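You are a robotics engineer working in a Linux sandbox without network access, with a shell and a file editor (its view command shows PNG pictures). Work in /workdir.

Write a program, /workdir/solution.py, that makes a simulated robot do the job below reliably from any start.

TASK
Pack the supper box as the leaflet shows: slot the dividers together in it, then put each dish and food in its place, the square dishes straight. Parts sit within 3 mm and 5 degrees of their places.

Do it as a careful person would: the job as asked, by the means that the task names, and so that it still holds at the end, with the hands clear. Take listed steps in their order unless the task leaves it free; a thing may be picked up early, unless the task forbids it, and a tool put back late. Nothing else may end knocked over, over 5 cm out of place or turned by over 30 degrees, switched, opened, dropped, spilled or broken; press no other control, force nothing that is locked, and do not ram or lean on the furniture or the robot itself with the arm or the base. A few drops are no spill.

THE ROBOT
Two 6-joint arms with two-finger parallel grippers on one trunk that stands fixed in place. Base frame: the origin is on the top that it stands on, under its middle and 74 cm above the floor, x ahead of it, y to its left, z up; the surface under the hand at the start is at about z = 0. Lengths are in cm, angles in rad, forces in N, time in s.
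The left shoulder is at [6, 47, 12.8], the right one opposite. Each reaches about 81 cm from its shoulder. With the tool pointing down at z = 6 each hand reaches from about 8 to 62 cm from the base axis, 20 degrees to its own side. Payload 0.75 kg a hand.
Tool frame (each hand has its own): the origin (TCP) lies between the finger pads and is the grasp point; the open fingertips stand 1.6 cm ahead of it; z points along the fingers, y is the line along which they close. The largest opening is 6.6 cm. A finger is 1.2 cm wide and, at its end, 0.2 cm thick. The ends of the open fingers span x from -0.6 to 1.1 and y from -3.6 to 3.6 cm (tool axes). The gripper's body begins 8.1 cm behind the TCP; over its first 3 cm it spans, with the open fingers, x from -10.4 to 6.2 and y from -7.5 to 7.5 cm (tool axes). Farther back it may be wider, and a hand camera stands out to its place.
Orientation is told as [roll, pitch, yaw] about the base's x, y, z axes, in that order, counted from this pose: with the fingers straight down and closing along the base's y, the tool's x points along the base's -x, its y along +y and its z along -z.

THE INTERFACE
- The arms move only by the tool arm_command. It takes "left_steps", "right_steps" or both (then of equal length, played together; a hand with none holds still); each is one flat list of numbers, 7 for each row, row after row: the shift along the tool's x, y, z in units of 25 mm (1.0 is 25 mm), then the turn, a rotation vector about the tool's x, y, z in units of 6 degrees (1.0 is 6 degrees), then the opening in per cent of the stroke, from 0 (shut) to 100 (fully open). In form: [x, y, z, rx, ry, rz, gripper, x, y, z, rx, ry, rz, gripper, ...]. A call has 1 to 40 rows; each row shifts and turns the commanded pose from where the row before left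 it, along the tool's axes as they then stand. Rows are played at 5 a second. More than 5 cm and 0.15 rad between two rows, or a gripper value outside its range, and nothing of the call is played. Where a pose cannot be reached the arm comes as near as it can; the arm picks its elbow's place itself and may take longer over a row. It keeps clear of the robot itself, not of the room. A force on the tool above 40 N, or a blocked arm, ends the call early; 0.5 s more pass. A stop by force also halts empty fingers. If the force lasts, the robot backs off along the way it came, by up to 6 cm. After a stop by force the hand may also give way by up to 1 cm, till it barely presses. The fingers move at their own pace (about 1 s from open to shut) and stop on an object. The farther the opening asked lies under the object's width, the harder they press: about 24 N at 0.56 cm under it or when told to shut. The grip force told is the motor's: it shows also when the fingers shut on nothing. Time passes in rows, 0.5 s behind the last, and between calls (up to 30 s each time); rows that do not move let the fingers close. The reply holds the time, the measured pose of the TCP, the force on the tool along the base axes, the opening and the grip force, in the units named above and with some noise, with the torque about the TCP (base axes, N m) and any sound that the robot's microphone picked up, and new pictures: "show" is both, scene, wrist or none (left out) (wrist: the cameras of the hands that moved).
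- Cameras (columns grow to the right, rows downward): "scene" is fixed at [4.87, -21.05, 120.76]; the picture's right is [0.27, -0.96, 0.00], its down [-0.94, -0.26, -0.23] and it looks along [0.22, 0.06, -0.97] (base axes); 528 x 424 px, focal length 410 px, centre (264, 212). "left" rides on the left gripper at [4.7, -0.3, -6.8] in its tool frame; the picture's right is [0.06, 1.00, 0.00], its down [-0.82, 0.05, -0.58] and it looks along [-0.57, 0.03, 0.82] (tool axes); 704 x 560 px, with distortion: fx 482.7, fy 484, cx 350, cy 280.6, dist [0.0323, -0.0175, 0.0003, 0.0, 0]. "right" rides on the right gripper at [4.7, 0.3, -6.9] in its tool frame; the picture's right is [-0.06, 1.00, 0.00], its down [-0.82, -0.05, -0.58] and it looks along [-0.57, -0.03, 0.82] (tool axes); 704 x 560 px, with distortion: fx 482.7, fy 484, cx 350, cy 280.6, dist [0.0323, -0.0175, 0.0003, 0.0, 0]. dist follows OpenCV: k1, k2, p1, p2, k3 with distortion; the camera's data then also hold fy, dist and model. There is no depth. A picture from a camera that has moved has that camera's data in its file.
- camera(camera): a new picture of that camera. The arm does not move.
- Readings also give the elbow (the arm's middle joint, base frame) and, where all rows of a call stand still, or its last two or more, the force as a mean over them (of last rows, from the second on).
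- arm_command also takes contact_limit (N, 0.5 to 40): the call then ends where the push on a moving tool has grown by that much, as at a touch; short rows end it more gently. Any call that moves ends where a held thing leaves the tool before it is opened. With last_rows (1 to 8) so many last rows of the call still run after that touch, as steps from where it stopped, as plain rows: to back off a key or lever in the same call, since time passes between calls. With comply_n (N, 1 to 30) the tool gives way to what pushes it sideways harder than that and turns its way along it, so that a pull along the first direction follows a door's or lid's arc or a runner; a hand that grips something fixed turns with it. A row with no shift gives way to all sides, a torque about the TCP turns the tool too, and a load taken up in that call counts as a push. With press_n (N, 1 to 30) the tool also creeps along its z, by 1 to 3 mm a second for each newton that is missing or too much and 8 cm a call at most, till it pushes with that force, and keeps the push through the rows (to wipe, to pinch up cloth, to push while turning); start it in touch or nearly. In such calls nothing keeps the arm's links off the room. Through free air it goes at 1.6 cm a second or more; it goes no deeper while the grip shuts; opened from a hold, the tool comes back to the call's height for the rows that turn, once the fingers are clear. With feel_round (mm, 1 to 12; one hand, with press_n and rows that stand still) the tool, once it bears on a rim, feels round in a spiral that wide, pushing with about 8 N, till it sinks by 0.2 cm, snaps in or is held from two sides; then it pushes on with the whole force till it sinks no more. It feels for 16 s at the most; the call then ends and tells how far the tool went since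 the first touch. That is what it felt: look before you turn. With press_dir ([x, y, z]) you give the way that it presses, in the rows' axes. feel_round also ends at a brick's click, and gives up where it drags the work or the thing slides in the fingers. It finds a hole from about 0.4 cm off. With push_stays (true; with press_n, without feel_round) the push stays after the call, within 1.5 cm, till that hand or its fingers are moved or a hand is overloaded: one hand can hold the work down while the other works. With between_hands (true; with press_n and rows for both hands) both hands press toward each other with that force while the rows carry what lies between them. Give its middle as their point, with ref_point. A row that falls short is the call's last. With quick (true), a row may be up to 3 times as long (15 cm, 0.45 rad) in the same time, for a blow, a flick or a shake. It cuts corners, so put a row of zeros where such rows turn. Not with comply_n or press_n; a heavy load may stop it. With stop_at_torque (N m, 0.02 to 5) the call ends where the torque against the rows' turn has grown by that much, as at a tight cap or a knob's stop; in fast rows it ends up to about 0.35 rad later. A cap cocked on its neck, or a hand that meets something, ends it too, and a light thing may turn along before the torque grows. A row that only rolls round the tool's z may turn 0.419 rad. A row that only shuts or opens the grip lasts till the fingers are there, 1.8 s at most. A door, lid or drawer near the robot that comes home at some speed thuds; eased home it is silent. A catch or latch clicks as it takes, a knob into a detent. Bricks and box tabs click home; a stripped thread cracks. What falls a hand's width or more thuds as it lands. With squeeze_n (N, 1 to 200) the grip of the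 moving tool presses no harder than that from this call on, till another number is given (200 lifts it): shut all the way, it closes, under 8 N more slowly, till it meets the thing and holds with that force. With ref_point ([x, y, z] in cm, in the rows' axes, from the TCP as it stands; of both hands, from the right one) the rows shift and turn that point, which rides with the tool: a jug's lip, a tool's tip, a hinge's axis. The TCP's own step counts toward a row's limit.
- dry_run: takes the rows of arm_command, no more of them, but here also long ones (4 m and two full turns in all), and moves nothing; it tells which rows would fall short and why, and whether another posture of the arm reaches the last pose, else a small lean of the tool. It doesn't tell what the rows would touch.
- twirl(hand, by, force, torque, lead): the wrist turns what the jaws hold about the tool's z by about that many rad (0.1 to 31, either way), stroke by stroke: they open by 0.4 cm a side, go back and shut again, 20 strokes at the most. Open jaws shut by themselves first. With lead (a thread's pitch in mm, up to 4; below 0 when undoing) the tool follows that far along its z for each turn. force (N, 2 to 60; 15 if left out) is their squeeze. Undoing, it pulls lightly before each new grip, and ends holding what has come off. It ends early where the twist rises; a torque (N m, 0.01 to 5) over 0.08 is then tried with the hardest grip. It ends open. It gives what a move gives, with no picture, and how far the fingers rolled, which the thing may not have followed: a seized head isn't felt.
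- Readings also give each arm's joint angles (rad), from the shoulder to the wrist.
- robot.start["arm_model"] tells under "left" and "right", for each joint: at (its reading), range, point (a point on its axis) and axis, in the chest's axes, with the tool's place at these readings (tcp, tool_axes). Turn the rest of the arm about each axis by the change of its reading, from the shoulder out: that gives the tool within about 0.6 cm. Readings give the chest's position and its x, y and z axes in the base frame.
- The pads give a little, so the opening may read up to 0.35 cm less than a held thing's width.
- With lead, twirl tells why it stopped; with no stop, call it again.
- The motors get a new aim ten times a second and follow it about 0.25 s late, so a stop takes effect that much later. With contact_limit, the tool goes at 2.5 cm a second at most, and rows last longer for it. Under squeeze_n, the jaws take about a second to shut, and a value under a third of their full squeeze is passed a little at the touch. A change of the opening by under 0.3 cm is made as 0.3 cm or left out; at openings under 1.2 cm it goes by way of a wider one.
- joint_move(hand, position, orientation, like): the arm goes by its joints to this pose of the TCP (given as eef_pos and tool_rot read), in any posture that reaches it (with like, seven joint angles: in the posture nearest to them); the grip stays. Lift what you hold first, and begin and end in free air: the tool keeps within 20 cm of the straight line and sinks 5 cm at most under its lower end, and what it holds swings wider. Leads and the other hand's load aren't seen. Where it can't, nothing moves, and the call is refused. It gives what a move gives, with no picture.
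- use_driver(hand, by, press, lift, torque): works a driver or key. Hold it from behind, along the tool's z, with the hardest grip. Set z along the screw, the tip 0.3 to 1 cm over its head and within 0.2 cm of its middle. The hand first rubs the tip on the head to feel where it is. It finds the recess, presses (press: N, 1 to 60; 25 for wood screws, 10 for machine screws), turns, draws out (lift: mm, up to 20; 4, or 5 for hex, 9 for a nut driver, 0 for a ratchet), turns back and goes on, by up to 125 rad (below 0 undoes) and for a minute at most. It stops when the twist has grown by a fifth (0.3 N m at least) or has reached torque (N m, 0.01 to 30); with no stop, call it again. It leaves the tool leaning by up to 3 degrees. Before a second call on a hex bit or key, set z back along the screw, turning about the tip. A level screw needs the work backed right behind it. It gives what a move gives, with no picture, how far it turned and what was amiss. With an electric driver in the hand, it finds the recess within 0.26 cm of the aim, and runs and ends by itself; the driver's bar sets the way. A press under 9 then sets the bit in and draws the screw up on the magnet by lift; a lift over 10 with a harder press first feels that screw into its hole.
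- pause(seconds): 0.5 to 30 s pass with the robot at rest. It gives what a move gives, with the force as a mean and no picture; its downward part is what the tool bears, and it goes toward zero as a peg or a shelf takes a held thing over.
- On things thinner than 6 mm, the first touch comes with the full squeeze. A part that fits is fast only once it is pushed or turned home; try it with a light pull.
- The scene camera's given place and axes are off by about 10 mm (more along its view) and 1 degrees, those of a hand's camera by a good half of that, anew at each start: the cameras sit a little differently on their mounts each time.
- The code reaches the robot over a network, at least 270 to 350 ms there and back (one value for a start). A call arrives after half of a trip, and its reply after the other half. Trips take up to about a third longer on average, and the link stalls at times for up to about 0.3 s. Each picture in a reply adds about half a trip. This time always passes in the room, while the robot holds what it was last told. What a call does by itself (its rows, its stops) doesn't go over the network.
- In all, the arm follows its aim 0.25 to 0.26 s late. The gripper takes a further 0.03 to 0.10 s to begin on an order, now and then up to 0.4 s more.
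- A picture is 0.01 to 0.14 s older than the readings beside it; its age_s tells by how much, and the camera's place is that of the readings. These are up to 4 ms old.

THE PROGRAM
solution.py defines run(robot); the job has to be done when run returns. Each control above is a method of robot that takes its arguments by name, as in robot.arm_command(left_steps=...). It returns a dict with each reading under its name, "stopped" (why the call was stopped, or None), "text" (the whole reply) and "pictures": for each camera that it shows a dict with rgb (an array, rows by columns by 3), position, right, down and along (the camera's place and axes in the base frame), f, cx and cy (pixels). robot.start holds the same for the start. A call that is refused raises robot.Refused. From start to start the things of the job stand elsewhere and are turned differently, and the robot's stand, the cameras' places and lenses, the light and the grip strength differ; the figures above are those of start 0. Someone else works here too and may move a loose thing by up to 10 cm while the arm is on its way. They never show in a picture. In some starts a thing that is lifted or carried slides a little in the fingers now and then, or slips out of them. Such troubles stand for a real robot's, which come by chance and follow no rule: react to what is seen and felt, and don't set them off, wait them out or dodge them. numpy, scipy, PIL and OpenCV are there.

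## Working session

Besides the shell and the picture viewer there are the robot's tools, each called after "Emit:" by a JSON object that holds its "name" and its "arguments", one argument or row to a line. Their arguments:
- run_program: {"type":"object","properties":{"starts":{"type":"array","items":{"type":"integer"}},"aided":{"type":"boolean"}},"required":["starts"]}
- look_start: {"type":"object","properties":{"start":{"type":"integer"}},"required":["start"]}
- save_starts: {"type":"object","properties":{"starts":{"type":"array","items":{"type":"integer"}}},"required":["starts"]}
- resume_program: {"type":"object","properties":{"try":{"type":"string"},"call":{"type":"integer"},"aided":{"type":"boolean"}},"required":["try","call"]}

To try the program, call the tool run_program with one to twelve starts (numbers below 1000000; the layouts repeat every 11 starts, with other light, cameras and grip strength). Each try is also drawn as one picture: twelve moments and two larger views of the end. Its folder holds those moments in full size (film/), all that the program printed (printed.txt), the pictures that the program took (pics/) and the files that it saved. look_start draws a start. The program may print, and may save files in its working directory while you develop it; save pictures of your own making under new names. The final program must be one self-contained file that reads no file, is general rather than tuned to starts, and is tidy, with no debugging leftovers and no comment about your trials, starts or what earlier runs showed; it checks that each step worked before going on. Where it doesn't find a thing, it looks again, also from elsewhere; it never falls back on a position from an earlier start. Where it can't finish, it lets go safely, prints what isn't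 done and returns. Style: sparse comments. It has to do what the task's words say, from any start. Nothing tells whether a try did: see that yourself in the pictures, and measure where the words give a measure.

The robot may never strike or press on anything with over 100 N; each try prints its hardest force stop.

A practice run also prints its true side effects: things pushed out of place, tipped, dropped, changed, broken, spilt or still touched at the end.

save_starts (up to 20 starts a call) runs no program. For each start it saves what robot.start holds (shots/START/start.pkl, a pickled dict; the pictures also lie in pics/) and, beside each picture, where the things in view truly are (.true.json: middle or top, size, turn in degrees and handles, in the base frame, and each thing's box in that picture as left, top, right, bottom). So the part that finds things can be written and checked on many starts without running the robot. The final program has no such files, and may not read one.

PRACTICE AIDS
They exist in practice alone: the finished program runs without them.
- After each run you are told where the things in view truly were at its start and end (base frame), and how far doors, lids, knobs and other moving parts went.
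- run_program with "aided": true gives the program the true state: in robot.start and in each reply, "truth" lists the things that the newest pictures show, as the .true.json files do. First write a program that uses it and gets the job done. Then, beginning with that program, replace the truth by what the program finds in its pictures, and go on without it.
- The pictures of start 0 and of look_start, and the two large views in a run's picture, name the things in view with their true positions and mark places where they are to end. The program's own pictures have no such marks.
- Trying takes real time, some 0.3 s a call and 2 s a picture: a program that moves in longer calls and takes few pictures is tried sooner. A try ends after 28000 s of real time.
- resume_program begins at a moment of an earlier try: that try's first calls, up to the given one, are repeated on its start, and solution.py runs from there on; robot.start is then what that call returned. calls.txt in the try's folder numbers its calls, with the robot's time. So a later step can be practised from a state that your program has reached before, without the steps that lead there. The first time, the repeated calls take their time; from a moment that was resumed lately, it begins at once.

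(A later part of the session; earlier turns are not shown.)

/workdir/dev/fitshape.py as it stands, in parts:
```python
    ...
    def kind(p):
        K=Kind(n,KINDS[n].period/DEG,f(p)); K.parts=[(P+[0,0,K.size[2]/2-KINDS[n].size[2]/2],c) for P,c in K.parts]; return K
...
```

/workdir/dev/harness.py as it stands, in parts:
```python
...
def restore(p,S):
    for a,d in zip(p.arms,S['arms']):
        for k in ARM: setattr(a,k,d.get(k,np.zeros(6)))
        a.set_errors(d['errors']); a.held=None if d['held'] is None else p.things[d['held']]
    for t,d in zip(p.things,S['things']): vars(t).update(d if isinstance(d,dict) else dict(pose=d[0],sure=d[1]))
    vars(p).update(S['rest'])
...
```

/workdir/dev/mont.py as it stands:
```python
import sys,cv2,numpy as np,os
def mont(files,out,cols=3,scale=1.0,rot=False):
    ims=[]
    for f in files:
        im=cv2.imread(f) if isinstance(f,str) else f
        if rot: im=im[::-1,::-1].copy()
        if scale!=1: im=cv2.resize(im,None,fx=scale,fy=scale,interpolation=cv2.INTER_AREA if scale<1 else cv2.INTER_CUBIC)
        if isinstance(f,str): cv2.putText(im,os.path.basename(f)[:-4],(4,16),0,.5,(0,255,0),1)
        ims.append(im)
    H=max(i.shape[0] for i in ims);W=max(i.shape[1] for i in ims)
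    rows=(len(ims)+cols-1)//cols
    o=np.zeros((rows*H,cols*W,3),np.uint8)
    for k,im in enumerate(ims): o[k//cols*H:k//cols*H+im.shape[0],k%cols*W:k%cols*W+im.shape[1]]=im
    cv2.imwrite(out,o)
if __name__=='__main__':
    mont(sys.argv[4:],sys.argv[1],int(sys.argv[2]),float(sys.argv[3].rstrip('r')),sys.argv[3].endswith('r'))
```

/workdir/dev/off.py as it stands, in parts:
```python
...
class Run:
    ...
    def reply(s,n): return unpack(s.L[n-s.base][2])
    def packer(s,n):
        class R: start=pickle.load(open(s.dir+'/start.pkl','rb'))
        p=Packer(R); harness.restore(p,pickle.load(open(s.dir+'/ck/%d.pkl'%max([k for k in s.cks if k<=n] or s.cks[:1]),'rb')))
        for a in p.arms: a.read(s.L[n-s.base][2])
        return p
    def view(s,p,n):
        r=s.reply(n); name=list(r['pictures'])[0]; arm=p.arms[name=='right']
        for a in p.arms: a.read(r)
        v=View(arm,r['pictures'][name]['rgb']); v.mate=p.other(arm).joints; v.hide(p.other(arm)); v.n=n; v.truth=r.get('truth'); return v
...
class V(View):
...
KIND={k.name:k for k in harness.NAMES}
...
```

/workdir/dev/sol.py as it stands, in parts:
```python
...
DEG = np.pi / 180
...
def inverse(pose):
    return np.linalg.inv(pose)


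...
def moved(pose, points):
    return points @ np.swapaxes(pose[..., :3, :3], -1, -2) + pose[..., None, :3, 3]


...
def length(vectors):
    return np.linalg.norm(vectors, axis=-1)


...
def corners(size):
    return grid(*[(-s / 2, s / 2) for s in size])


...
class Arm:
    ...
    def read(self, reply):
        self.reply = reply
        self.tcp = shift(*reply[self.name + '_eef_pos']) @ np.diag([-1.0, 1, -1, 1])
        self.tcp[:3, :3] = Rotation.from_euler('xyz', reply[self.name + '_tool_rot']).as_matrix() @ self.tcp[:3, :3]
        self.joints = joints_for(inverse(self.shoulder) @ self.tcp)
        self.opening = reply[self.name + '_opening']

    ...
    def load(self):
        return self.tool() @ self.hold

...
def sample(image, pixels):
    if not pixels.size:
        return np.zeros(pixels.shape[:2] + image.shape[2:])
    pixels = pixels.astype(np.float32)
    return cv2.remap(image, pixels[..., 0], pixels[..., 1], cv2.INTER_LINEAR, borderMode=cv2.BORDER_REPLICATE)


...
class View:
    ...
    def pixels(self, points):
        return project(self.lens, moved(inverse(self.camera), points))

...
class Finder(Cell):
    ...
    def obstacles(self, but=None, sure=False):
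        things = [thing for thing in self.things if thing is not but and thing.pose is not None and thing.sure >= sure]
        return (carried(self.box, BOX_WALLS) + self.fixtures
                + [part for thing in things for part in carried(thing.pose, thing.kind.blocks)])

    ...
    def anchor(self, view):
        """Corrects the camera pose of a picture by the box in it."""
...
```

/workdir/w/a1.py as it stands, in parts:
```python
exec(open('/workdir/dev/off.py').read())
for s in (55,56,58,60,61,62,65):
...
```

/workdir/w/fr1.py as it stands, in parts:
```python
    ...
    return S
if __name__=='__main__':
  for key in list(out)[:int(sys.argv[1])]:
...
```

Emit:
{"name": "run_program", "arguments": {
  "starts": [55,56,57,58,59,60,61,62,63,64,65],
  "aided": true
}}

```text
start 55: the program ran to its end; ended at 779 s after 350 calls; force stops 0; side effects: none; picture: runs/046_start55/film.png
truly, at the start (base frame, cm): lacquer supper box middle [37.7, -15.2, 2.2], turned -67.0 degrees; long divider middle [43.3, 18.2, 2.4], turned -99.0 degrees; short divider middle [34.5, 19.6, 2.4], turned -99.0 degrees; short divider middle [38.9, 18.9, 2.4], turned -99.0 degrees; little blue bowl middle [11.2, 3.5, 1.3], turned -157.0 degrees; square white dish middle [3.3, 16.6, 0.9], turned 41.0 degrees; square green dish middle [17.5, 17.6, 0.9], turned -172.0 degrees; simmered radish round middle [49.9, -35.9, 1.6], turned -104.0 degrees; grilled salmon piece middle [47.9, -42.1, 1.2], turned 10.0 degrees; rolled omelette slice middle [29.3, -63.6, 1.2], turned 1.0 degrees; moulded rice cake middle [20.5, -58.0, 1.9], turned 84.0 degrees; lidded soy pot middle [35.1, -45.0, 3.7], turned 158.0 degrees; pink bean sweet middle [42.5, -61.2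, 1.6], turned -164.0 degrees; divider rack middle [38.9, 18.9, 0.8], turned -99.0 degrees; food board middle [32.4, -46.0, 0.6], turned -90.0 degrees; leaflet middle [65.6, -13.1, 13.3], turned -90.0 degrees
truly, at the end (base frame, cm): lacquer supper box middle [37.6, -15.0, 2.2], turned -67.0 degrees; long divider middle [37.6, -15.0, 2.4], turned -67.0 degrees; short divider middle [35.9, -10.8, 2.4], turned -157.0 degrees; short divider middle [39.4, -19.2, 2.4], turned 23.0 degrees; little blue bowl middle [11.2, 3.5, 1.3], turned -157.0 degrees; square white dish middle [3.3, 16.6, 0.9], turned 41.0 degrees; square green dish middle [17.5, 17.6, 0.9], turned -172.0 degrees; simmered radish round middle [49.9, -35.9, 1.6], turned -104.0 degrees; grilled salmon piece middle [47.9, -42.1, 1.2], turned 10.0 degrees; rolled omelette slice middle [29.3, -63.6, 1.2], turned 1.0 degrees; moulded rice cake middle [20.5, -58.0, 1.9], turned 84.0 degrees; lidded soy pot middle [35.1, -45.0, 3.7], turned 158.0 degrees; pink bean sweet middle [42.5, -61.2, 1.6], turned -164.0 degrees; divider rack middle [38.6, 19.0, 0.8], turned -98.0 degrees

start 56: the program ran to its end; ended at 183 s after 80 calls; force stops 0; side effects: none; picture: runs/046_start56/film.png
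truly, at the start (base frame, cm): lacquer supper box middle [41.9, 1.3, 2.2], turned 91.0 degrees; long divider middle [49.5, 31.8, 2.4], turned -110.0 degrees; short divider middle [41.0, 34.9, 2.4], turned -110.0 degrees; short divider middle [45.3, 33.3, 2.4], turned -110.0 degrees; little blue bowl middle [24.4, 20.2, 1.3], turned 7.0 degrees; square white dish middle [11.6, 18.5, 0.9], turned 17.0 degrees; square green dish middle [19.0, 37.7, 0.9], turned -124.0 degrees; simmered radish round middle [41.7, -46.1, 1.6], turned 33.0 degrees; grilled salmon piece middle [26.3, -26.1, 1.2], turned 135.0 degrees; rolled omelette slice middle [49.4, -29.5, 1.2], turned -7.0 degrees; moulded rice cake middle [25.2, -42.6, 1.9], turned -141.0 degrees; lidded soy pot middle [33.3, -21.4, 3.7], turned 54.0 degrees; pink bean sweet middle [24.8, -34.1, 1.6], turned 8.0 degrees; divider rack middle [45.3, 33.3, 0.8], turned -110.0 degrees; food board middle [37.4, -31.0, 0.6], turned -90.0 degrees; leaflet middle [67.0, 5.3, 13.3], turned -91.0 degrees
truly, at the end (base frame, cm): lacquer supper box middle [41.9, 1.3, 2.2], turned 91.0 degrees; long divider middle [41.9, 1.3, 5.7], turned -89.0 degrees; short divider middle [41.0, 34.9, 2.4], turned -110.0 degrees; short divider middle [45.2, 33.3, 2.4], turned -110.0 degrees; little blue bowl middle [24.4, 20.2, 1.3], turned 7.0 degrees; square white dish middle [11.6, 18.5, 0.9], turned 17.0 degrees; square green dish middle [19.0, 37.7, 0.9], turned -124.0 degrees; grilled salmon piece middle [26.3, -26.1, 1.2], turned 135.0 degrees; rolled omelette slice middle [49.4, -29.5, 1.2], turned -7.0 degrees; moulded rice cake middle [25.2, -42.6, 1.9], turned -141.0 degrees; lidded soy pot middle [33.3, -21.4, 3.7], turned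 54.0 degrees; pink bean sweet middle [24.8, -34.1, 1.6], turned 8.0 degrees; leaflet middle [67.0, 5.3, 13.3], turned -91.0 degrees; food board middle [37.4, -31.0, 0.6], turned -90.0 degrees; divider rack middle [45.2, 33.3, 0.8], turned -110.0 degrees

start 57: the program ran to its end; ended at 717 s after 321 calls; force stops 0; side effects: none; picture: runs/046_start57/film.png
truly, at the start (base frame, cm): lacquer supper box middle [26.3, -14.7, 2.2], turned 177.0 degrees; long divider middle [47.5, 14.8, 2.4], turned -109.0 degrees; short divider middle [39.0, 17.7, 2.4], turned -109.0 degrees; short divider middle [43.3, 16.2, 2.4], turned -109.0 degrees; little blue bowl middle [12.7, 27.1, 1.3], turned -144.0 degrees; square white dish middle [28.1, 7.2, 0.9], turned 108.0 degrees; square green dish middle [12.4, 6.3, 0.9], turned 88.0 degrees; simmered radish round middle [20.9, -49.3, 1.6], turned -160.0 degrees; grilled salmon piece middle [49.4, -37.3, 1.2], turned 175.0 degrees; rolled omelette slice middle [45.2, -27.6, 1.2], turned -174.0 degrees; moulded rice cake middle [44.9, -55.5, 1.9], turned -159.0 degrees; lidded soy pot middle [25.7, -60.6, 1.9], turned 0.0 degrees; pink bean sweet middle [15.8, -36.0, 1.6], turned -152.0 degrees; food board middle [33.2, -44.8, 0.6], turned -91.0 degrees; divider rack middle [43.3, 16.2, 0.8], turned -109.0 degrees; leaflet middle [65.2, -13.3, 13.3], turned -93.0 degrees
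truly, at the end (base frame, cm): lacquer supper box middle [26.3, -14.5, 2.2], turned 176.0 degrees; long divider middle [26.3, -14.5, 2.4], turned 176.0 degrees; short divider middle [30.9, -14.8, 5.7], turned -93.0 degrees; short divider middle [21.7, -14.3, 2.4], turned -94.0 degrees; little blue bowl middle [12.7, 27.1, 1.3], turned -144.0 degrees; square white dish middle [28.1, 7.2, 0.9], turned 108.0 degrees; square green dish middle [12.4, 6.3, 0.9], turned 88.0 degrees; grilled salmon piece middle [49.4, -37.3, 1.2], turned 175.0 degrees; rolled omelette slice middle [45.2, -27.6, 1.2], turned -174.0 degrees; moulded rice cake middle [44.9, -55.5, 1.9], turned -159.0 degrees; lidded soy pot middle [25.7, -60.6, 1.9], turned 0.0 degrees; pink bean sweet middle [15.8, -36.0, 1.6], turned -152.0 degrees; leaflet middle [65.2, -13.3, 13.3], turned -93.0 degrees; food board middle [33.2, -44.8, 0.6], turned -91.0 degrees; divider rack middle [43.4, 16.2, 0.8], turned -109.0 degrees

start 58: the program ran to its end; ended at 212 s after 90 calls; force stops 0; side effects: none; picture: runs/046_start58/film.png
truly, at the start (base frame, cm): lacquer supper box middle [26.9, -14.2, 2.2], turned 161.0 degrees; long divider middle [52.1, 16.0, 2.4], turned -96.0 degrees; short divider middle [43.2, 17.0, 2.4], turned -96.0 degrees; short divider middle [47.6, 16.5, 2.4], turned -96.0 degrees; little blue bowl middle [50.7, -5.7, 1.3], turned -124.0 degrees; square white dish middle [14.9, 10.7, 0.9], turned 180.0 degrees; square green dish middle [21.4, 32.7, 0.9], turned -134.0 degrees; simmered radish round middle [58.8, -54.8, 1.7], turned -72.0 degrees; grilled salmon piece middle [36.2, -46.2, 2.4], turned -37.0 degrees; rolled omelette slice middle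 [47.4, -63.1, 1.2], turned 33.0 degrees; moulded rice cake middle [24.6, -35.6, 1.9], turned 7.0 degrees; lidded soy pot middle [52.6, -33.9, 1.9], turned -73.0 degrees; pink bean sweet middle [48.5, -50.8, 2.8], turned 169.0 degrees; pickled plums jar middle [73.9, 44.0, 4.3], turned -78.0 degrees; food board middle [43.5, -49.1, 0.6], turned -71.0 degrees; rice seasoning jar middle [72.7, 35.0, 4.8], turned -96.0 degrees
truly, at the end (base frame, cm): lacquer supper box middle [26.6, -14.1, 2.2], turned 161.0 degrees; long divider middle [26.5, -14.0, 5.5], turned -19.0 degrees; short divider middle [43.2, 17.0, 2.4], turned -96.0 degrees; short divider middle [47.6, 16.5, 2.4], turned -96.0 degrees; little blue bowl middle [50.7, -5.7, 1.3], turned -124.0 degrees; square white dish middle [14.9, 10.7, 0.9], turned 180.0 degrees; square green dish middle [21.4, 32.7, 0.9], turned -134.0 degrees; simmered radish round middle [58.8, -54.8, 1.7], turned -72.0 degrees; grilled salmon piece middle [36.2, -46.2, 2.4], turned -37.0 degrees; rolled omelette slice middle [47.4, -63.1, 1.2], turned 33.0 degrees; moulded rice cake middle [24.6, -35.6, 1.9], turned 7.0 degrees; lidded soy pot middle [52.6, -33.9, 1.9], turned -73.0 degrees; pink bean sweet middle [48.5, -50.8, 2.8], turned 169.0 degrees; divider rack middle [47.6, 16.5, 0.8], turned -96.0 degrees; leaflet middle [69.0, -4.5, 13.3], turned -95.0 degrees; food board middle [43.5, -49.1, 0.6], turned -71.0 degrees

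start 59: the program ran to its end; ended at 769 s after 315 calls; force stops 0; side effects: none; picture: runs/046_start59/film.png
truly, at the start (base frame, cm): lacquer supper box middle [27.1, -10.3, 2.2], turned 160.0 degrees; long divider middle [47.2, 20.6, 2.4], turned -92.0 degrees; short divider middle [38.2, 21.0, 2.4], turned -92.0 degrees; short divider middle [42.7, 20.8, 2.4], turned -92.0 degrees; little blue bowl middle [25.8, 11.0, 1.3], turned 110.0 degrees; square green dish middle [14.3, 31.2, 0.9], turned 169.0 degrees; simmered radish round middle [16.0, -37.5, 1.6], turned -15.0 degrees; grilled salmon piece middle [36.8, -41.4, 2.4], turned -146.0 degrees; rolled omelette slice middle [35.3, -58.1, 1.2], turned -173.0 degrees; moulded rice cake middle [42.7, -50.0, 2.6], turned -168.0 degrees; lidded soy pot middle [44.9, -36.1, 2.5], turned 78.0 degrees; pink bean sweet middle [18.4, -29.4, 1.6], turned 50.0 degrees; food board middle [32.4, -41.0, 0.6], turned -90.0 degrees; divider rack middle [42.7, 20.8, 0.8], turned -92.0 degrees; leaflet middle [60.7, -11.7, 13.3], turned -86.0 degrees
truly, at the end (base frame, cm): lacquer supper box middle [27.0, -10.3, 2.2], turned 160.0 degrees; long divider middle [27.1, -10.3, 2.4], turned -20.0 degrees; short divider middle [22.7, -8.7, 5.7], turned -109.0 degrees; short divider middle [31.3, -11.8, 2.4], turned -110.0 degrees; little blue bowl middle [25.8, 11.0, 1.3], turned 110.0 degrees; square white dish middle [31.2, 27.2, 0.9], turned 177.0 degrees; square green dish middle [14.3, 31.2, 0.9], turned 169.0 degrees; simmered radish round middle [16.0, -37.5, 1.6], turned -15.0 degrees; rolled omelette slice middle [35.3, -58.1, 1.2], turned -173.0 degrees; moulded rice cake middle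 [42.7, -50.0, 2.6], turned -168.0 degrees; lidded soy pot middle [44.9, -36.1, 2.5], turned 78.0 degrees; pink bean sweet middle [18.4, -29.4, 1.6], turned 50.0 degrees; leaflet middle [60.7, -11.7, 13.3], turned -86.0 degrees; food board middle [32.4, -41.0, 0.6], turned -90.0 degrees; divider rack middle [42.9, 20.8, 0.8], turned -92.0 degrees

start 60: the program ran to its end; ended at 179 s after 82 calls; force stops 0; side effects: none; picture: runs/046_start60/film.png
truly, at the start (base frame, cm): lacquer supper box middle [30.0, -14.3, 2.2], turned -84.0 degrees; long divider middle [37.5, 15.8, 2.4], turned -107.0 degrees; short divider middle [28.9, 18.4, 2.4], turned -107.0 degrees; short divider middle [33.2, 17.1, 2.4], turned -107.0 degrees; little blue bowl middle [8.8, 6.1, 1.3], turned -67.0 degrees; square white dish middle [55.8, 8.6, 0.9], turned 78.0 degrees; square green dish middle [16.2, 19.7, 0.9], turned 14.0 degrees; simmered radish round middle [29.7, -62.3, 1.6], turned -46.0 degrees; grilled salmon piece middle [46.3, -20.6, 1.2], turned -51.0 degrees; rolled omelette slice middle [18.2, -33.1, 1.2], turned 30.0 degrees; moulded rice cake middle [45.9, -27.7, 1.9], turned 77.0 degrees; lidded soy pot middle [45.3, -36.4, 2.5], turned 134.0 degrees; pink bean sweet middle [18.7, -41.4, 1.6], turned -163.0 degrees; divider rack middle [33.2, 17.1, 0.8], turned -107.0 degrees; food board middle [32.4, -46.0, 0.6], turned -90.0 degrees; leaflet middle [63.4, -20.8, 13.3], turned -95.0 degrees
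truly, at the end (base frame, cm): lacquer supper box middle [30.0, -14.3, 2.2], turned -84.0 degrees; long divider middle [30.0, -14.3, 5.8], turned -83.0 degrees; short divider middle [28.9, 18.4, 2.4], turned -107.0 degrees; short divider middle [33.2, 17.1, 2.4], turned -107.0 degrees; little blue bowl middle [8.8, 6.1, 1.3], turned -67.0 degrees; square white dish middle [55.8, 8.6, 0.9], turned 78.0 degrees; square green dish middle [16.2, 19.7, 0.9], turned 14.0 degrees; simmered radish round middle [29.7, -62.3, 1.6], turned -46.0 degrees; grilled salmon piece middle [46.3, -20.6, 1.2], turned -51.0 degrees; rolled omelette slice middle [18.2, -33.1, 1.2], turned 30.0 degrees; moulded rice cake middle [45.9, -27.7, 1.9], turned 77.0 degrees; lidded soy pot middle [45.3, -36.4, 2.5], turned 134.0 degrees; pink bean sweet middle [18.7, -41.4, 1.6], turned -163.0 degrees; leaflet middle [63.4, -20.8, 13.3], turned -95.0 degrees; divider rack middle [33.2, 17.1, 0.8], turned -107.0 degrees; food board middle [32.4, -46.0, 0.6], turned -90.0 degrees

start 61: the program ran to its end; ended at 129 s after 49 calls; force stops 0; side effects: none; picture: runs/046_start61/film.png
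truly, at the start (base frame, cm): lacquer supper box middle [35.4, -6.4, 2.2], turned -82.0 degrees; long divider middle [52.1, 21.4, 2.4], turned -80.0 degrees; short divider middle [43.3, 19.9, 2.4], turned -80.0 degrees; short divider middle [47.7, 20.6, 2.4], turned -80.0 degrees; little blue bowl middle [44.4, 36.0, 1.3], turned 21.0 degrees; square white dish middle [19.6, 14.8, 0.9], turned -82.0 degrees; square green dish middle [19.6, 33.4, 0.9], turned 29.0 degrees; simmered radish round middle [40.1, -56.7, 1.6], turned 143.0 degrees; grilled salmon piece middle [55.6, -14.4, 1.2], turned -62.0 degrees; rolled omelette slice middle [42.9, -30.6, 2.4], turned 16.0 degrees; moulded rice cake middle [21.5, -28.3, 1.9], turned 13.0 degrees; lidded soy pot middle [24.8, -51.3, 2.5], turned 36.0 degrees; pink bean sweet middle [50.0, -28.9, 1.6], turned 44.0 degrees; divider rack middle [47.7, 20.6, 0.8], turned -80.0 degrees; food board middle [37.4, -41.0, 0.6], turned -90.0 degrees; leaflet middle [70.2, -14.3, 13.3], turned -89.0 degrees
truly, at the end (base frame, cm): lacquer supper box middle [36.4, -6.3, 2.2], turned -84.0 degrees; long divider middle [46.6, 7.5, 2.0], turned -85.0 degrees; short divider middle [43.3, 19.9, 2.4], turned -80.0 degrees; short divider middle [47.9, 20.7, 2.4], turned -80.0 degrees; little blue bowl middle [44.4, 36.0, 1.3], turned 21.0 degrees; square white dish middle [19.6, 14.8, 0.9], turned -82.0 degrees; square green dish middle [19.6, 33.4, 0.9], turned 29.0 degrees; simmered radish round middle [40.1, -56.7, 1.6], turned 143.0 degrees; grilled salmon piece middle [55.6, -14.4, 1.2], turned -62.0 degrees; rolled omelette slice middle [42.9, -30.6, 2.4], turned 16.0 degrees; moulded rice cake middle [21.5, -28.3, 1.9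], turned 13.0 degrees; lidded soy pot middle [24.8, -51.3, 2.5], turned 36.0 degrees; pink bean sweet middle [50.0, -28.9, 1.6], turned 44.0 degrees; food board middle [37.4, -41.0, 0.6], turned -90.0 degrees; leaflet middle [70.2, -14.3, 13.3], turned -89.0 degrees; divider rack middle [47.9, 20.7, 0.8], turned -80.0 degrees
Packing the long divider: the left arm was stopped (stopped in row 11 (left hand): the held thing left the tool; the commanded pose is now the measured one).
Packing the long divider: the long divider was not gripped well.
Packing the long divider: the long divider is out of reach.

start 62: the program ran to its end; ended at 415 s after 169 calls; force stops 0; side effects: none; picture: runs/046_start62/film.png
truly, at the start (base frame, cm): lacquer supper box middle [27.9, -10.2, 2.2], turned 74.0 degrees; long divider middle [50.3, 25.3, 2.4], turned -87.0 degrees; short divider middle [41.3, 24.8, 2.4], turned -87.0 degrees; short divider middle [45.8, 25.0, 2.4], turned -87.0 degrees; little blue bowl middle [50.1, -12.8, 1.3], turned -24.0 degrees; square white dish middle [67.9, 17.5, 0.9], turned 19.0 degrees; square green dish middle [14.1, 22.5, 0.9], turned 81.0 degrees; simmered radish round middle [26.1, -32.9, 1.6], turned -70.0 degrees; grilled salmon piece middle [54.5, -28.5, 1.2], turned 172.0 degrees; rolled omelette slice middle [33.8, -52.1, 2.4], turned 4.0 degrees; moulded rice cake middle [25.0, -51.9, 1.9], turned 127.0 degrees; lidded soy pot middle [51.4, -45.7, 2.5], turned -42.0 degrees; pink bean sweet middle [49.1, -36.5, 1.6], turned 12.0 degrees; food board middle [37.4, -41.0, 0.6], turned -90.0 degrees; divider rack middle [45.8, 25.0, 0.8], turned -87.0 degrees; leaflet middle [68.1, -11.1, 13.3],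 turned -89.0 degrees
truly, at the end (base frame, cm): lacquer supper box middle [27.8, -10.1, 2.2], turned 74.0 degrees; long divider middle [27.8, -10.1, 2.4], turned -106.0 degrees; short divider middle [41.5, 24.8, 2.4], turned -87.0 degrees; short divider middle [26.6, -14.7, 5.8], turned -15.0 degrees; little blue bowl middle [50.1, -12.8, 1.3], turned -24.0 degrees; square white dish middle [67.9, 17.5, 0.9], turned 19.0 degrees; square green dish middle [14.1, 22.5, 0.9], turned 81.0 degrees; simmered radish round middle [26.1, -32.9, 1.6], turned -70.0 degrees; grilled salmon piece middle [54.5, -28.5, 1.2], turned 172.0 degrees; rolled omelette slice middle [33.8, -52.1, 2.4], turned 4.0 degrees; moulded rice cake middle [25.0, -51.9, 1.9], turned 127.0 degrees; lidded soy pot middle [51.4, -45.7, 2.5], turned -42.0 degrees; pink bean sweet middle [49.1, -36.5, 1.6], turned 12.0 degrees; food board middle [37.4, -41.0, 0.6], turned -90.0 degrees; divider rack middle [46.1, 25.0, 0.8], turned -87.0 degrees; leaflet middle [68.1, -11.1, 13.3], turned -89.0 degrees

start 63: the program ran to its end; ended at 148 s after 72 calls; force stops 0; side effects: none; picture: runs/046_start63/film.png
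truly, at the start (base frame, cm): lacquer supper box middle [23.1, 7.2, 2.2], turned -7.0 degrees; long divider middle [51.1, 29.6, 2.4], turned -89.0 degrees; short divider middle [42.1, 29.5, 2.4], turned -89.0 degrees; short divider middle [46.6, 29.6, 2.4], turned -89.0 degrees; little blue bowl middle [30.1, 25.1, 1.3], turned 2.0 degrees; square white dish middle [15.8, 30.5, 0.9], turned -146.0 degrees; square green dish middle [23.5, 40.2, 0.9], turned -71.0 degrees; grilled salmon piece middle [49.0, -6.1, 1.2], turned -166.0 degrees; rolled omelette slice middle [20.4, -15.7, 1.2], turned -51.0 degrees; moulded rice cake middle [39.8, -17.9, 3.1], turned 25.0 degrees; lidded soy pot middle [38.7, -28.6, 3.7], turned 100.0 degrees; pink bean sweet middle [20.0, -36.3, 1.6], turned -29.0 degrees; food board middle [32.4, -26.0, 0.6], turned -90.0 degrees; divider rack middle [46.6, 29.6, 0.8], turned -89.0 degrees; leaflet middle [66.0, 7.0, 13.3], turned -90.0 degrees
truly, at the end (base frame, cm): lacquer supper box middle [23.1, 7.2, 2.2], turned -7.0 degrees; long divider middle [23.1, 7.1, 5.5], turned 174.0 degrees; short divider middle [42.5, 29.4, 2.4], turned -89.0 degrees; short divider middle [47.0, 29.5, 2.4], turned -89.0 degrees; little blue bowl middle [30.1, 25.1, 1.3], turned 2.0 degrees; square white dish middle [15.8, 30.5, 0.9], turned -146.0 degrees; square green dish middle [23.5, 40.2, 0.9], turned -71.0 degrees; grilled salmon piece middle [49.0, -6.1, 1.2], turned -166.0 degrees; rolled omelette slice middle [20.4, -15.7, 1.2], turned -51.0 degrees; moulded rice cake middle [39.8, -17.9, 3.1], turned 25.0 degrees; lidded soy pot middle [38.7, -28.6, 3.7], turned 100.0 degrees; pink bean sweet middle [20.0, -36.3, 1.6], turned -29.0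 degrees; food board middle [32.4, -26.0, 0.6], turned -90.0 degrees; divider rack middle [47.0, 29.5, 0.8], turned -89.0 degrees; leaflet middle [66.0, 7.0, 13.3], turned -90.0 degrees

start 64: the program ran to its end; ended at 700 s after 301 calls; force stops 0; side effects: none; picture: runs/046_start64/film.png
truly, at the start (base frame, cm): lacquer supper box middle [38.1, 1.9, 2.2], turned -177.0 degrees; long divider middle [53.2, 34.9, 2.4], turned -86.0 degrees; short divider middle [44.3, 34.4, 2.4], turned -86.0 degrees; short divider middle [48.7, 34.6, 2.4], turned -86.0 degrees; little blue bowl middle [28.6, 18.2, 1.3], turned -42.0 degrees; square white dish middle [22.9, 30.3, 0.9], turned -29.0 degrees; square green dish middle [25.0, 46.6, 0.9], turned -127.0 degrees; simmered radish round middle [23.9, -37.1, 1.6], turned -108.0 degrees; grilled salmon piece middle [49.9, -16.1, 1.2], turned -88.0 degrees; rolled omelette slice middle [33.9, -19.6, 2.1], turned 43.0 degrees; moulded rice cake middle [42.9, -25.1, 3.1], turned 123.0 degrees; lidded soy pot middle [52.4, -29.3, 2.5], turned -108.0 degrees; pink bean sweet middle [31.3, -45.0, 2.8], turned -31.0 degrees; divider rack middle [48.7, 34.6, 0.8], turned -86.0 degrees; food board middle [37.4, -33.1, 0.6], turned -91.0 degrees; leaflet middle [68.2, 0.2, 13.3], turned -94.0 degrees
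truly, at the end (base frame, cm): lacquer supper box middle [38.1, 1.9, 2.2], turned -177.0 degrees; long divider middle [38.1, 1.9, 2.4], turned 3.0 degrees; short divider middle [42.6, 2.2, 5.7], turned -87.0 degrees; short divider middle [33.6, 1.6, 2.4], turned -87.0 degrees; little blue bowl middle [28.6, 18.2, 1.3], turned -42.0 degrees; square white dish middle [22.9, 30.3, 0.9], turned -29.0 degrees; square green dish middle [25.0, 46.6, 0.9], turned -127.0 degrees; simmered radish round middle [23.9, -37.1, 1.6], turned -108.0 degrees; grilled salmon piece middle [49.9, -16.1, 1.2], turned -88.0 degrees; rolled omelette slice middle [33.9, -19.6, 2.1], turned 43.0 degrees; moulded rice cake middle [42.9, -25.1, 3.1], turned 123.0 degrees; lidded soy pot middle [52.4, -29.3, 2.5], turned -108.0 degrees; pink bean sweet middle [31.3, -45.0, 2.8], turned -31.0 degrees; leaflet middle [68.2, 0.2, 13.3], turned -94.0 degrees; food board middle [37.4, -33.1, 0.6], turned -91.0 degrees; divider rack middle [49.1, 34.6, 0.8], turned -87.0 degrees

start 65: the program ran to its end; ended at 385 s after 164 calls; force stops 0; side effects: sb short0 is still touched; picture: runs/046_start65/film.png
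truly, at the start (base frame, cm): lacquer supper box middle [31.5, -14.6, 2.2], turned -32.0 degrees; long divider middle [43.3, 16.6, 2.4], turned -105.0 degrees; short divider middle [34.6, 18.9, 2.4], turned -105.0 degrees; short divider middle [38.9, 17.8, 2.4], turned -105.0 degrees; little blue bowl middle [20.8, 6.9, 1.3], turned 92.0 degrees; square white dish middle [14.1, 25.8, 0.9], turned 133.0 degrees; square green dish middle [61.6, 13.2, 0.9], turned 110.0 degrees; simmered radish round middle [53.8, -39.3, 1.6], turned 3.0 degrees; grilled salmon piece middle [53.1, -19.1, 1.2], turned 175.0 degrees; rolled omelette slice middle [24.3, -34.1, 1.2], turned 177.0 degrees; moulded rice cake middle [29.8, -49.8, 3.1], turned -72.0 degrees; lidded soy pot middle [37.6, -45.6, 3.7], turned -126.0 degrees; pink bean sweet middle [23.8, -41.0, 1.6], turned -24.0 degrees; food board middle [38.0, -47.0, 0.6], turned -90.0 degrees; divider rack middle [38.9, 17.8, 0.8], turned -105.0 degrees; leaflet middle [67.9, -17.6, 13.3], turned -87.0 degrees
truly, at the end (base frame, cm): lacquer supper box middle [31.5, -14.5, 2.2], turned -32.0 degrees; long divider middle [31.5, -14.5, 2.4], turned -32.0 degrees; short divider middle [19.5, 1.0, 12.7], turned -45.0 degrees; short divider middle [37.5, 18.8, 1.9], turned -106.0 degrees; little blue bowl middle [20.8, 6.9, 1.3], turned 92.0 degrees; square white dish middle [14.1, 25.8, 0.9], turned 133.0 degrees; square green dish middle [61.6, 13.2, 0.9], turned 110.0 degrees; simmered radish round middle [53.8, -39.3, 1.6], turned 3.0 degrees; grilled salmon piece middle [53.1, -19.1, 1.2], turned 175.0 degrees; rolled omelette slice middle [24.3, -34.1, 1.2], turned 177.0 degrees; moulded rice cake middle [29.8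, -49.8, 3.1], turned -72.0 degrees; lidded soy pot middle [37.6, -45.6, 3.7], turned -126.0 degrees; pink bean sweet middle [23.8, -41.0, 1.6], turned -24.0 degrees; divider rack middle [39.5, 17.5, 0.8], turned -106.0 degrees
Packing the short divider: the left arm was stopped (stopped in row 11 (left hand): the held thing left the tool; the commanded pose is now the measured one).
Packing the short divider: the short divider was not gripped well.
Packing the short divider: the left arm has no free way.
```

```bash
cd /workdir; for r in runs/046_*; do echo == $r; grep -E " (ends|PRINT|CRASH|cheat|seat) " $r/log.txt | awk '{$2="";$3="";print}' | sed 's/ <.*//' | cut -c1-130; done
```

```text
== runs/046_start55
45   cheat [ 0.01 -0.04 -0.07]
56   ends before [[-13.41 -0.03 0.86] [ 13.39 -0.05 0.96]]
61   ends after [[-13.27 -0.01 -0.26] [ 13.53 0.07 -0.38]]
168   cheat [-0.18 0.19 0.04]
175   ends before [[-8.91 0.03 0.7 ] [ 8.89 0.02 0.75]]
180   ends after [[-8.77 0. -0.37] [ 9.03 0.01 -0.23]]
216   seat 2.15 1.55
288   cheat [-0.02 0.02 -0.17]
291   ends before [[-8.94 -0.03 0.79] [ 8.86 -0.01 0.86]]
296   ends after [[-8.84 0.11 -0.55] [ 8.96 0.03 -0.29]]
329   seat 3.20 2.45
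== runs/046_start56
45   cheat [ 0.11 0.03 -0.1 ]
60   ends before [[-13.44 -0.02 0.86] [ 13.36 0.02 0.68]]
65   ends after [[-13.5 -0.02 -0.15] [ 13.3 0.02 -0.12]]
== runs/046_start57
61   cheat [-0. -0.15 0.05]
67   ends before [[-13.39 -0.01 0.76] [ 13.41 -0.01 0.83]]
72   ends after [[-13.4 0.02 -0.38] [ 13.4 -0.02 -0.24]]
167   cheat [ 0.15 -0.05 -0.02]
182   ends before [[-8.87 -0.04 0.77] [ 8.93 -0.02 0.89]]
187   ends after [[-9. -0.12 -0.22] [ 8.8 -0.1 -0.4 ]]
219   seat 3.20 2.55
295   cheat [ 0.6 0.03 -0.05]
300   ends before [[-8.86 0.04 0.72] [ 8.94 0.01 0.74]]
305   ends after [[-9.04 -0.23 -0.36] [ 8.75 0.11 -0.06]]
== runs/046_start58
54   cheat [ 0.06 0.04 -0.1 ]
71   ends before [[-13.36 0.06 0.82] [ 13.44 0.04 0.39]]
76   ends after [[-13.48 0.02 -0.76] [ 13.31 0.17 -0.03]]
== runs/046_start59
51   cheat [ 0.01 -0. 0.08]
69   ends before [[-13.39 0.03 0.82] [ 13.41 0.04 0.55]]
74   ends after [[-13.44 -0.1 -0.22] [ 13.36 -0.07 -0.26]]
106   seat 3.20 2.25
172   cheat [ 0.03 0.04 -0.01]
178   ends before [[-8.9 0.01 0.75] [ 8.9 -0.01 0.68]]
183   ends after [[-8.91 0.13 -0.63] [ 8.89 0.04 -0.3 ]]
213   seat -1.40 1.31
281   cheat [ 0.09 -0.07 -0.06]
294   ends before [[-8.93 0.03 0.73] [ 8.87 0.04 0.78]]
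299   ends after [[-9.02 -0.01 -0.1 ] [ 8.78 0.03 -0.32]]
== runs/046_start60
46   cheat [ 0.02 -0.02 0.01]
63   ends before [[-13.37 -0.05 0.76] [ 13.42 0.04 0.35]]
68   ends after [[-13.37 -0.03 -0.05] [ 13.43 0. -0.36]]
== runs/046_start61
16   PRINT Packing the long divider: the left arm was stopped (stopped in row 11 (left hand): the held thing left the tool; the co
43   PRINT Packing the long divider: the long divider was not gripped well.
49   PRINT Packing the long divider: the long divider is out of reach.
== runs/046_start62
46   cheat [ 0.13 -0.01 0.01]
51   ends before [[-13.42 0.02 0.51] [ 13.38 0. 0.57]]
56   ends after [[-13.44 0.11 -0.71] [ 13.36 0.05 -0.52]]
145   cheat [ 0.18 -0.11 0.11]
150   ends before [[-8.91 -0.03 0.67] [ 8.89 -0.02 0.75]]
155   ends after [[-8.97 -0.35 0.31] [ 8.8 -0.01 -0.56]]
== runs/046_start63
45   cheat [0.11 0.12 0.04]
53   ends before [[-13.42 -0.02 0.9 ] [ 13.38 0.01 0.77]]
58   ends after [[-13.55 -0.28 -0.46] [ 13.25 0.08 -0.59]]
== runs/046_start64
45   cheat [-0.01 -0.09 0.05]
70   ends before [[-13.43 -0.02 0.71] [ 13.37 0.05 0.67]]
75   ends after [[-13.44 0.17 -0.47] [ 13.36 0.01 -0.33]]
162   cheat [ 0.06 -0.09 0.01]
164   ends before [[-8.91 0.04 0.64] [ 8.89 0.01 0.57]]
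170   ends after [[-8.89 -0.02 -0.23] [ 8.91 0.07 -0.46]]
199   seat 2.89 1.43
269   cheat [ 0.02 0.04 -0.04]
280   ends before [[-8.94 -0.01 0.64] [ 8.86 0.03 0.77]]
286   ends after [[-8.89 -0.01 -0.41] [ 8.91 -0.01 -0.16]]
== runs/046_start65
50   cheat [0.19 0.02 0.01]
60   ends before [[-13.36 0.01 0.64] [ 13.44 -0.01 0.72]]
65   ends after [[-13.48 -0.01 -0.65] [ 13.32 -0.06 -0.63]]
118   PRINT Packing the short divider: the left arm was stopped (stopped in row 11 (left hand): the held thing left the tool; the 
163   PRINT Packing the short divider: the short divider was not gripped well.
164   PRINT Packing the short divider: the left arm has no free way.
```

```bash
cd /workdir; cat > w/dd.py <<'F'
exec(open('/workdir/dev/off.py').read())
import re
out=[]
for d in sorted(glob.glob('/workdir/runs/046_*')):
    fs=sorted(glob.glob(d+'/ck/d*.pk'),key=lambda f:int(re.findall(r'd(\d+)\.pk',f)[0]))
    if not fs: continue
    R=Run(os.path.basename(d)); groups=[]
    for f in fs:
        n=int(re.findall(r'd(\d+)\.pk',f)[0]); D=pickle.load(open(f,'rb'))
        p=R.packer(n); harness.restore(p,D['state']); v=R.view(p,n); arm=p.arms[D['arm']=='right']
        try: p.anchor(v)
        except Exception as e: print('anchor fail',d,n); continue
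        k=p.things.index(arm.held)
        T=[t for t in R.reply(n)['truth']]
        if not groups or groups[-1]['key']!=(k,D['tag']):
            groups.append(dict(run=d[-2:],key=(k,D['tag']),n=n,box=p.box,place=p.box@D['place'],views=[],loads=[],done=[(t.kind.name,t.pose) for t in p.things[:3] if t.done],truth={},kind=arm.held.kind.name,blocks=p.obstacles(arm.held)))
        g=groups[-1]; g['views'].append((v.rgb,v.hidden,v.camera,v.lens,v.arm.gain)); g['loads'].append(arm.load())
        for t in T:
            if t['name']=='lacquer supper box' or (t['name']==g['kind'] and length(np.array(t['centre'])-arm.load()[:3,3])<2): g['truth'][t['name']]=t
    for g in groups:
        pickle.dump(g,open('/workdir/w/dv/%s_%d_%s.pk'%(g['run'],*g['key']),'wb'))
        print(g['run'],g['key'],[ '%d/%d'%(np.degrees(np.arctan2(*(inverse(g['loads'][0])@v[2])[1:3,3])),(inverse(g['loads'][0])@v[2])[0,3]) for v in g['views']])
F
mkdir -p w/dv; python3 w/dd.py; grep -h cands runs/046_*/log.txt | awk '{$1="";$2="";$3="";print}' | sed -n '1~2p'
```

```text
55 (0, 'hover') ['-55/1', '-39/11', '-21/10', '1/8', '22/9', '36/9', '53/5']
55 (0, 'after') ['-54/-1', '-36/9', '-22/9', '-1/9', '23/9', '35/9', '55/5']
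55 (1, 'hover') ['23/-5', '23/-4', '19/-5', '19/-5', '23/-5', '36/-7', '56/-2']
55 (1, 'after') ['21/-4', '20/-4', '21/-4', '20/-4', '21/-5', '40/-6', '54/2']
55 (2, 'hover') ['-56/-5', '-35/-6', '-20/-7', '0/-8', '0/-8', '0/-8', '0/-8']
55 (2, 'after') ['-55/-4', '-40/-5', '-22/-5', '-7/-8', '-6/-8', '-7/-5', '-7/-6']
56 (0, 'hover') ['-57/4', '-39/7', '-21/5', '3/11', '17/11', '36/11', '51/10']
56 (0, 'after') ['-56/3', '-36/-7', '-21/11', '-3/11', '23/13', '37/12', '48/12']
57 (0, 'hover') ['-54/-1', '-37/6', '-22/-6', '-14/0', '-14/0', '-14/0', '-14/0']
57 (0, 'after') ['-54/8', '-37/-4', '-22/1', '-13/2', '-18/4', '-19/-10', '-13/2']
57 (1, 'hover') ['-56/4', '-39/4', '-21/5', '1/6', '22/5', '36/6', '54/4']
57 (1, 'after') ['-54/4', '-39/3', '-23/5', '0/7', '18/5', '38/5', '55/0']
57 (2, 'hover') ['-55/5', '-38/6', '-22/5', '2/9', '26/5', '37/5', '51/7']
57 (2, 'after') ['-54/2', '-37/4', '-22/7', '0/6', '28/6', '37/5', '58/4']
58 (0, 'hover') ['-56/4', '-39/9', '-22/1', '-2/10', '20/9', '34/8', '51/5']
58 (0, 'after') ['-56/7', '-45/9', '-23/10', '-1/10', '21/9', '37/11', '49/9']
59 (0, 'hover') ['-52/-7', '-39/10', '-23/8', '0/10', '22/9', '35/8', '35/8']
59 (0, 'after') ['-55/2', '-40/8', '-22/10', '-2/9', '18/10', '39/10', '40/10']
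59 (1, 'hover') ['-55/3', '-37/6', '-18/5', '0/5', '19/6', '39/5', '56/6']
59 (1, 'after') ['-54/0', '-41/5', '-19/5', '3/6', '22/7', '36/6', '55/2']
59 (2, 'hover') ['-58/7', '-38/5', '-32/9', '7/12', '24/-5', '41/-2', '54/-3']
59 (2, 'after') ['-56/5', '-42/5', '-29/7', '0/13', '26/6', '41/5', '54/4']
60 (0, 'hover') ['-56/-9', '-42/9', '-22/10', '-2/8', '21/9', '37/8', '62/5']
60 (0, 'after') ['-55/5', '-39/7', '-23/7', '-1/10', '22/9', '35/9', '54/5']
62 (0, 'hover') ['-54/5', '-36/10', '-24/8', '3/9', '23/10', '38/7', '56/0']
62 (0, 'after') ['-53/6', '-37/8', '-23/10', '1/10', '21/10', '37/8', '52/-4']
62 (1, 'hover') ['-53/1', '-40/3', '-22/6', '-2/4', '21/7', '40/5', '52/2']
62 (1, 'after') ['-57/3', '-40/5', '-24/4', '-4/6', '20/5', '38/5', '47/1']
63 (0, 'hover') ['16/-6', '17/10', '17/10', '15/-5', '22/-6', '43/-2', '55/-9']
63 (0, 'after') ['13/6', '13/6', '13/6', '13/6', '21/4', '39/4', '55/-6']
64 (0, 'hover') ['-55/-9', '-40/9', '-22/2', '-16/9', '-15/8', '-15/8', '-17/10']
64 (0, 'after') ['-57/-4', '-39/-4', '-19/10', '-10/8', '-16/1', '-10/7', '-10/7']
64 (1, 'hover') ['-56/4', '-37/0', '-35/3', '0/23', '22/14', '51/8', '52/9']
64 (1, 'after') ['-55/3', '-40/5', '-36/0', '-36/0', '24/16', '41/9', '62/11']
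64 (2, 'hover') ['-55/6', '-41/5', '-27/5', '6/10', '21/10', '48/11', '48/11']
64 (2, 'after') ['-55/4', '-38/2', '-25/9', '3/11', '17/9', '43/10', '52/11']
65 (0, 'hover') ['-55/10', '-40/6', '-22/7', '-1/10', '24/10', '37/13', '53/10']
65 (0, 'after') ['-54/1', '-39/9', '-23/11', '1/6', '21/10', '38/10', '45/6']
   cands 2142 [213 542 585 465 242 89 6] [174 346 367 252 124 35 3]
   cands 634 [ 0 0 0 0 43 333 258] [ 0 0 0 0 23 184 157]
   cands 947 [205 449 276 17 0 0 0] [140 297 181 10 0 0 0]
   cands 1182 [127 298 334 207 137 72 7] [101 172 132 29 25 14 3]
   cands 572 [205 304 63 0 0 0 0] [171 251 59 0 0 0 0]
   cands 2205 [159 318 362 324 470 419 153] [ 92 164 86 27 98 150 67]
   cands 3513 [261 570 915 845 525 315 82] [164 290 487 367 214 109 32]
   cands 2132 [279 629 644 368 195 15 2] [218 449 502 257 143 13 2]
   cands 1864 [331 614 536 260 117 6 0] [253 413 377 154 74 6 0]
   cands 3676 [172 480 892 995 654 390 93] [ 81 216 519 559 291 165 48]
   cands 1478 [ 43 173 188 168 255 417 234] [ 2 13 1 0 23 139 128]
   cands 2529 [190 468 596 558 425 230 62] [173 347 366 306 232 129 42]
   cands 2442 [ 96 326 550 451 489 380 150] [ 70 207 340 213 265 213 110]
   cands 3626 [ 236 596 929 1287 482 87 9] [ 132 311 550 1042 337 56 8]
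   cands 619 [ 0 0 0 0 77 301 241] [ 0 0 0 0 34 199 181]
   cands 645 [257 307 81 0 0 0 0] [213 228 62 0 0 0 0]
   cands 534 [ 73 133 62 55 91 92 28] [27 36 0 0 0 0 1]
   cands 1191 [220 376 290 159 105 37 4] [120 136 49 0 0 0 0]
   cands 2645 [326 646 756 675 217 24 1] [238 458 593 542 150 16 1]
```

```bash
cd /workdir; cat > w/dr.py <<'F'
exec(open('/workdir/dev/off.py').read())
def G(name):
    g=pickle.load(open('/workdir/w/dv/%s.pk'%name,'rb')); g['V']=[V(d) for d in g['views']]; g['K']=KIND[g['kind']]; return g
def strips(g,pose=None,S=22):
    rows=[]
    for v,load in zip(g['V'],g['loads']):
        P=load if pose is None else pose; e=(inverse(P)@v.camera)[:3,3]; s=np.sign(e[1]); phi=np.arctan2(abs(e[1]),e[2])
        x=np.arange(-15.5,15.5,1/S); t=np.arange(-2.6,2.6,1/S)
        n=np.array([0,-s*np.cos(phi),np.sin(phi)])
        pts=x[None,:,None]*np.array([1,0,0])-t[:,None,None]*n
        im=sample(v.rgb,v.pixels(moved(P,pts))); im=np.uint8(255*(im/255)**.7)[...,::-1].copy()
        def px(q):
            r=q-e; k=((0-e)@np.cross([1,0,0],n))/(r@np.cross([1,0,0],n)); w=e+k*r
            return (int((w[0]+15.5)*S*4),int((2.6-w@n)*S*4))
        for c in corners(g['K'].size): cv2.circle(im,px(c),4,(255,255,0),-1,shift=2)
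        cv2.putText(im,'%d/%d'%(phi*s/DEG,e[0]),(2,12),0,.45,(0,255,0),1); rows.append(im)
    return np.vstack(rows)
if __name__=='__main__':
    ims=[strips(G(n)) for n in sys.argv[1:]]
    mont(ims,'w/a.jpg',2)
F
python3 w/dr.py 55_0_hover 62_0_hover 57_2_hover 59_1_hover
```

```text
(no output)
```

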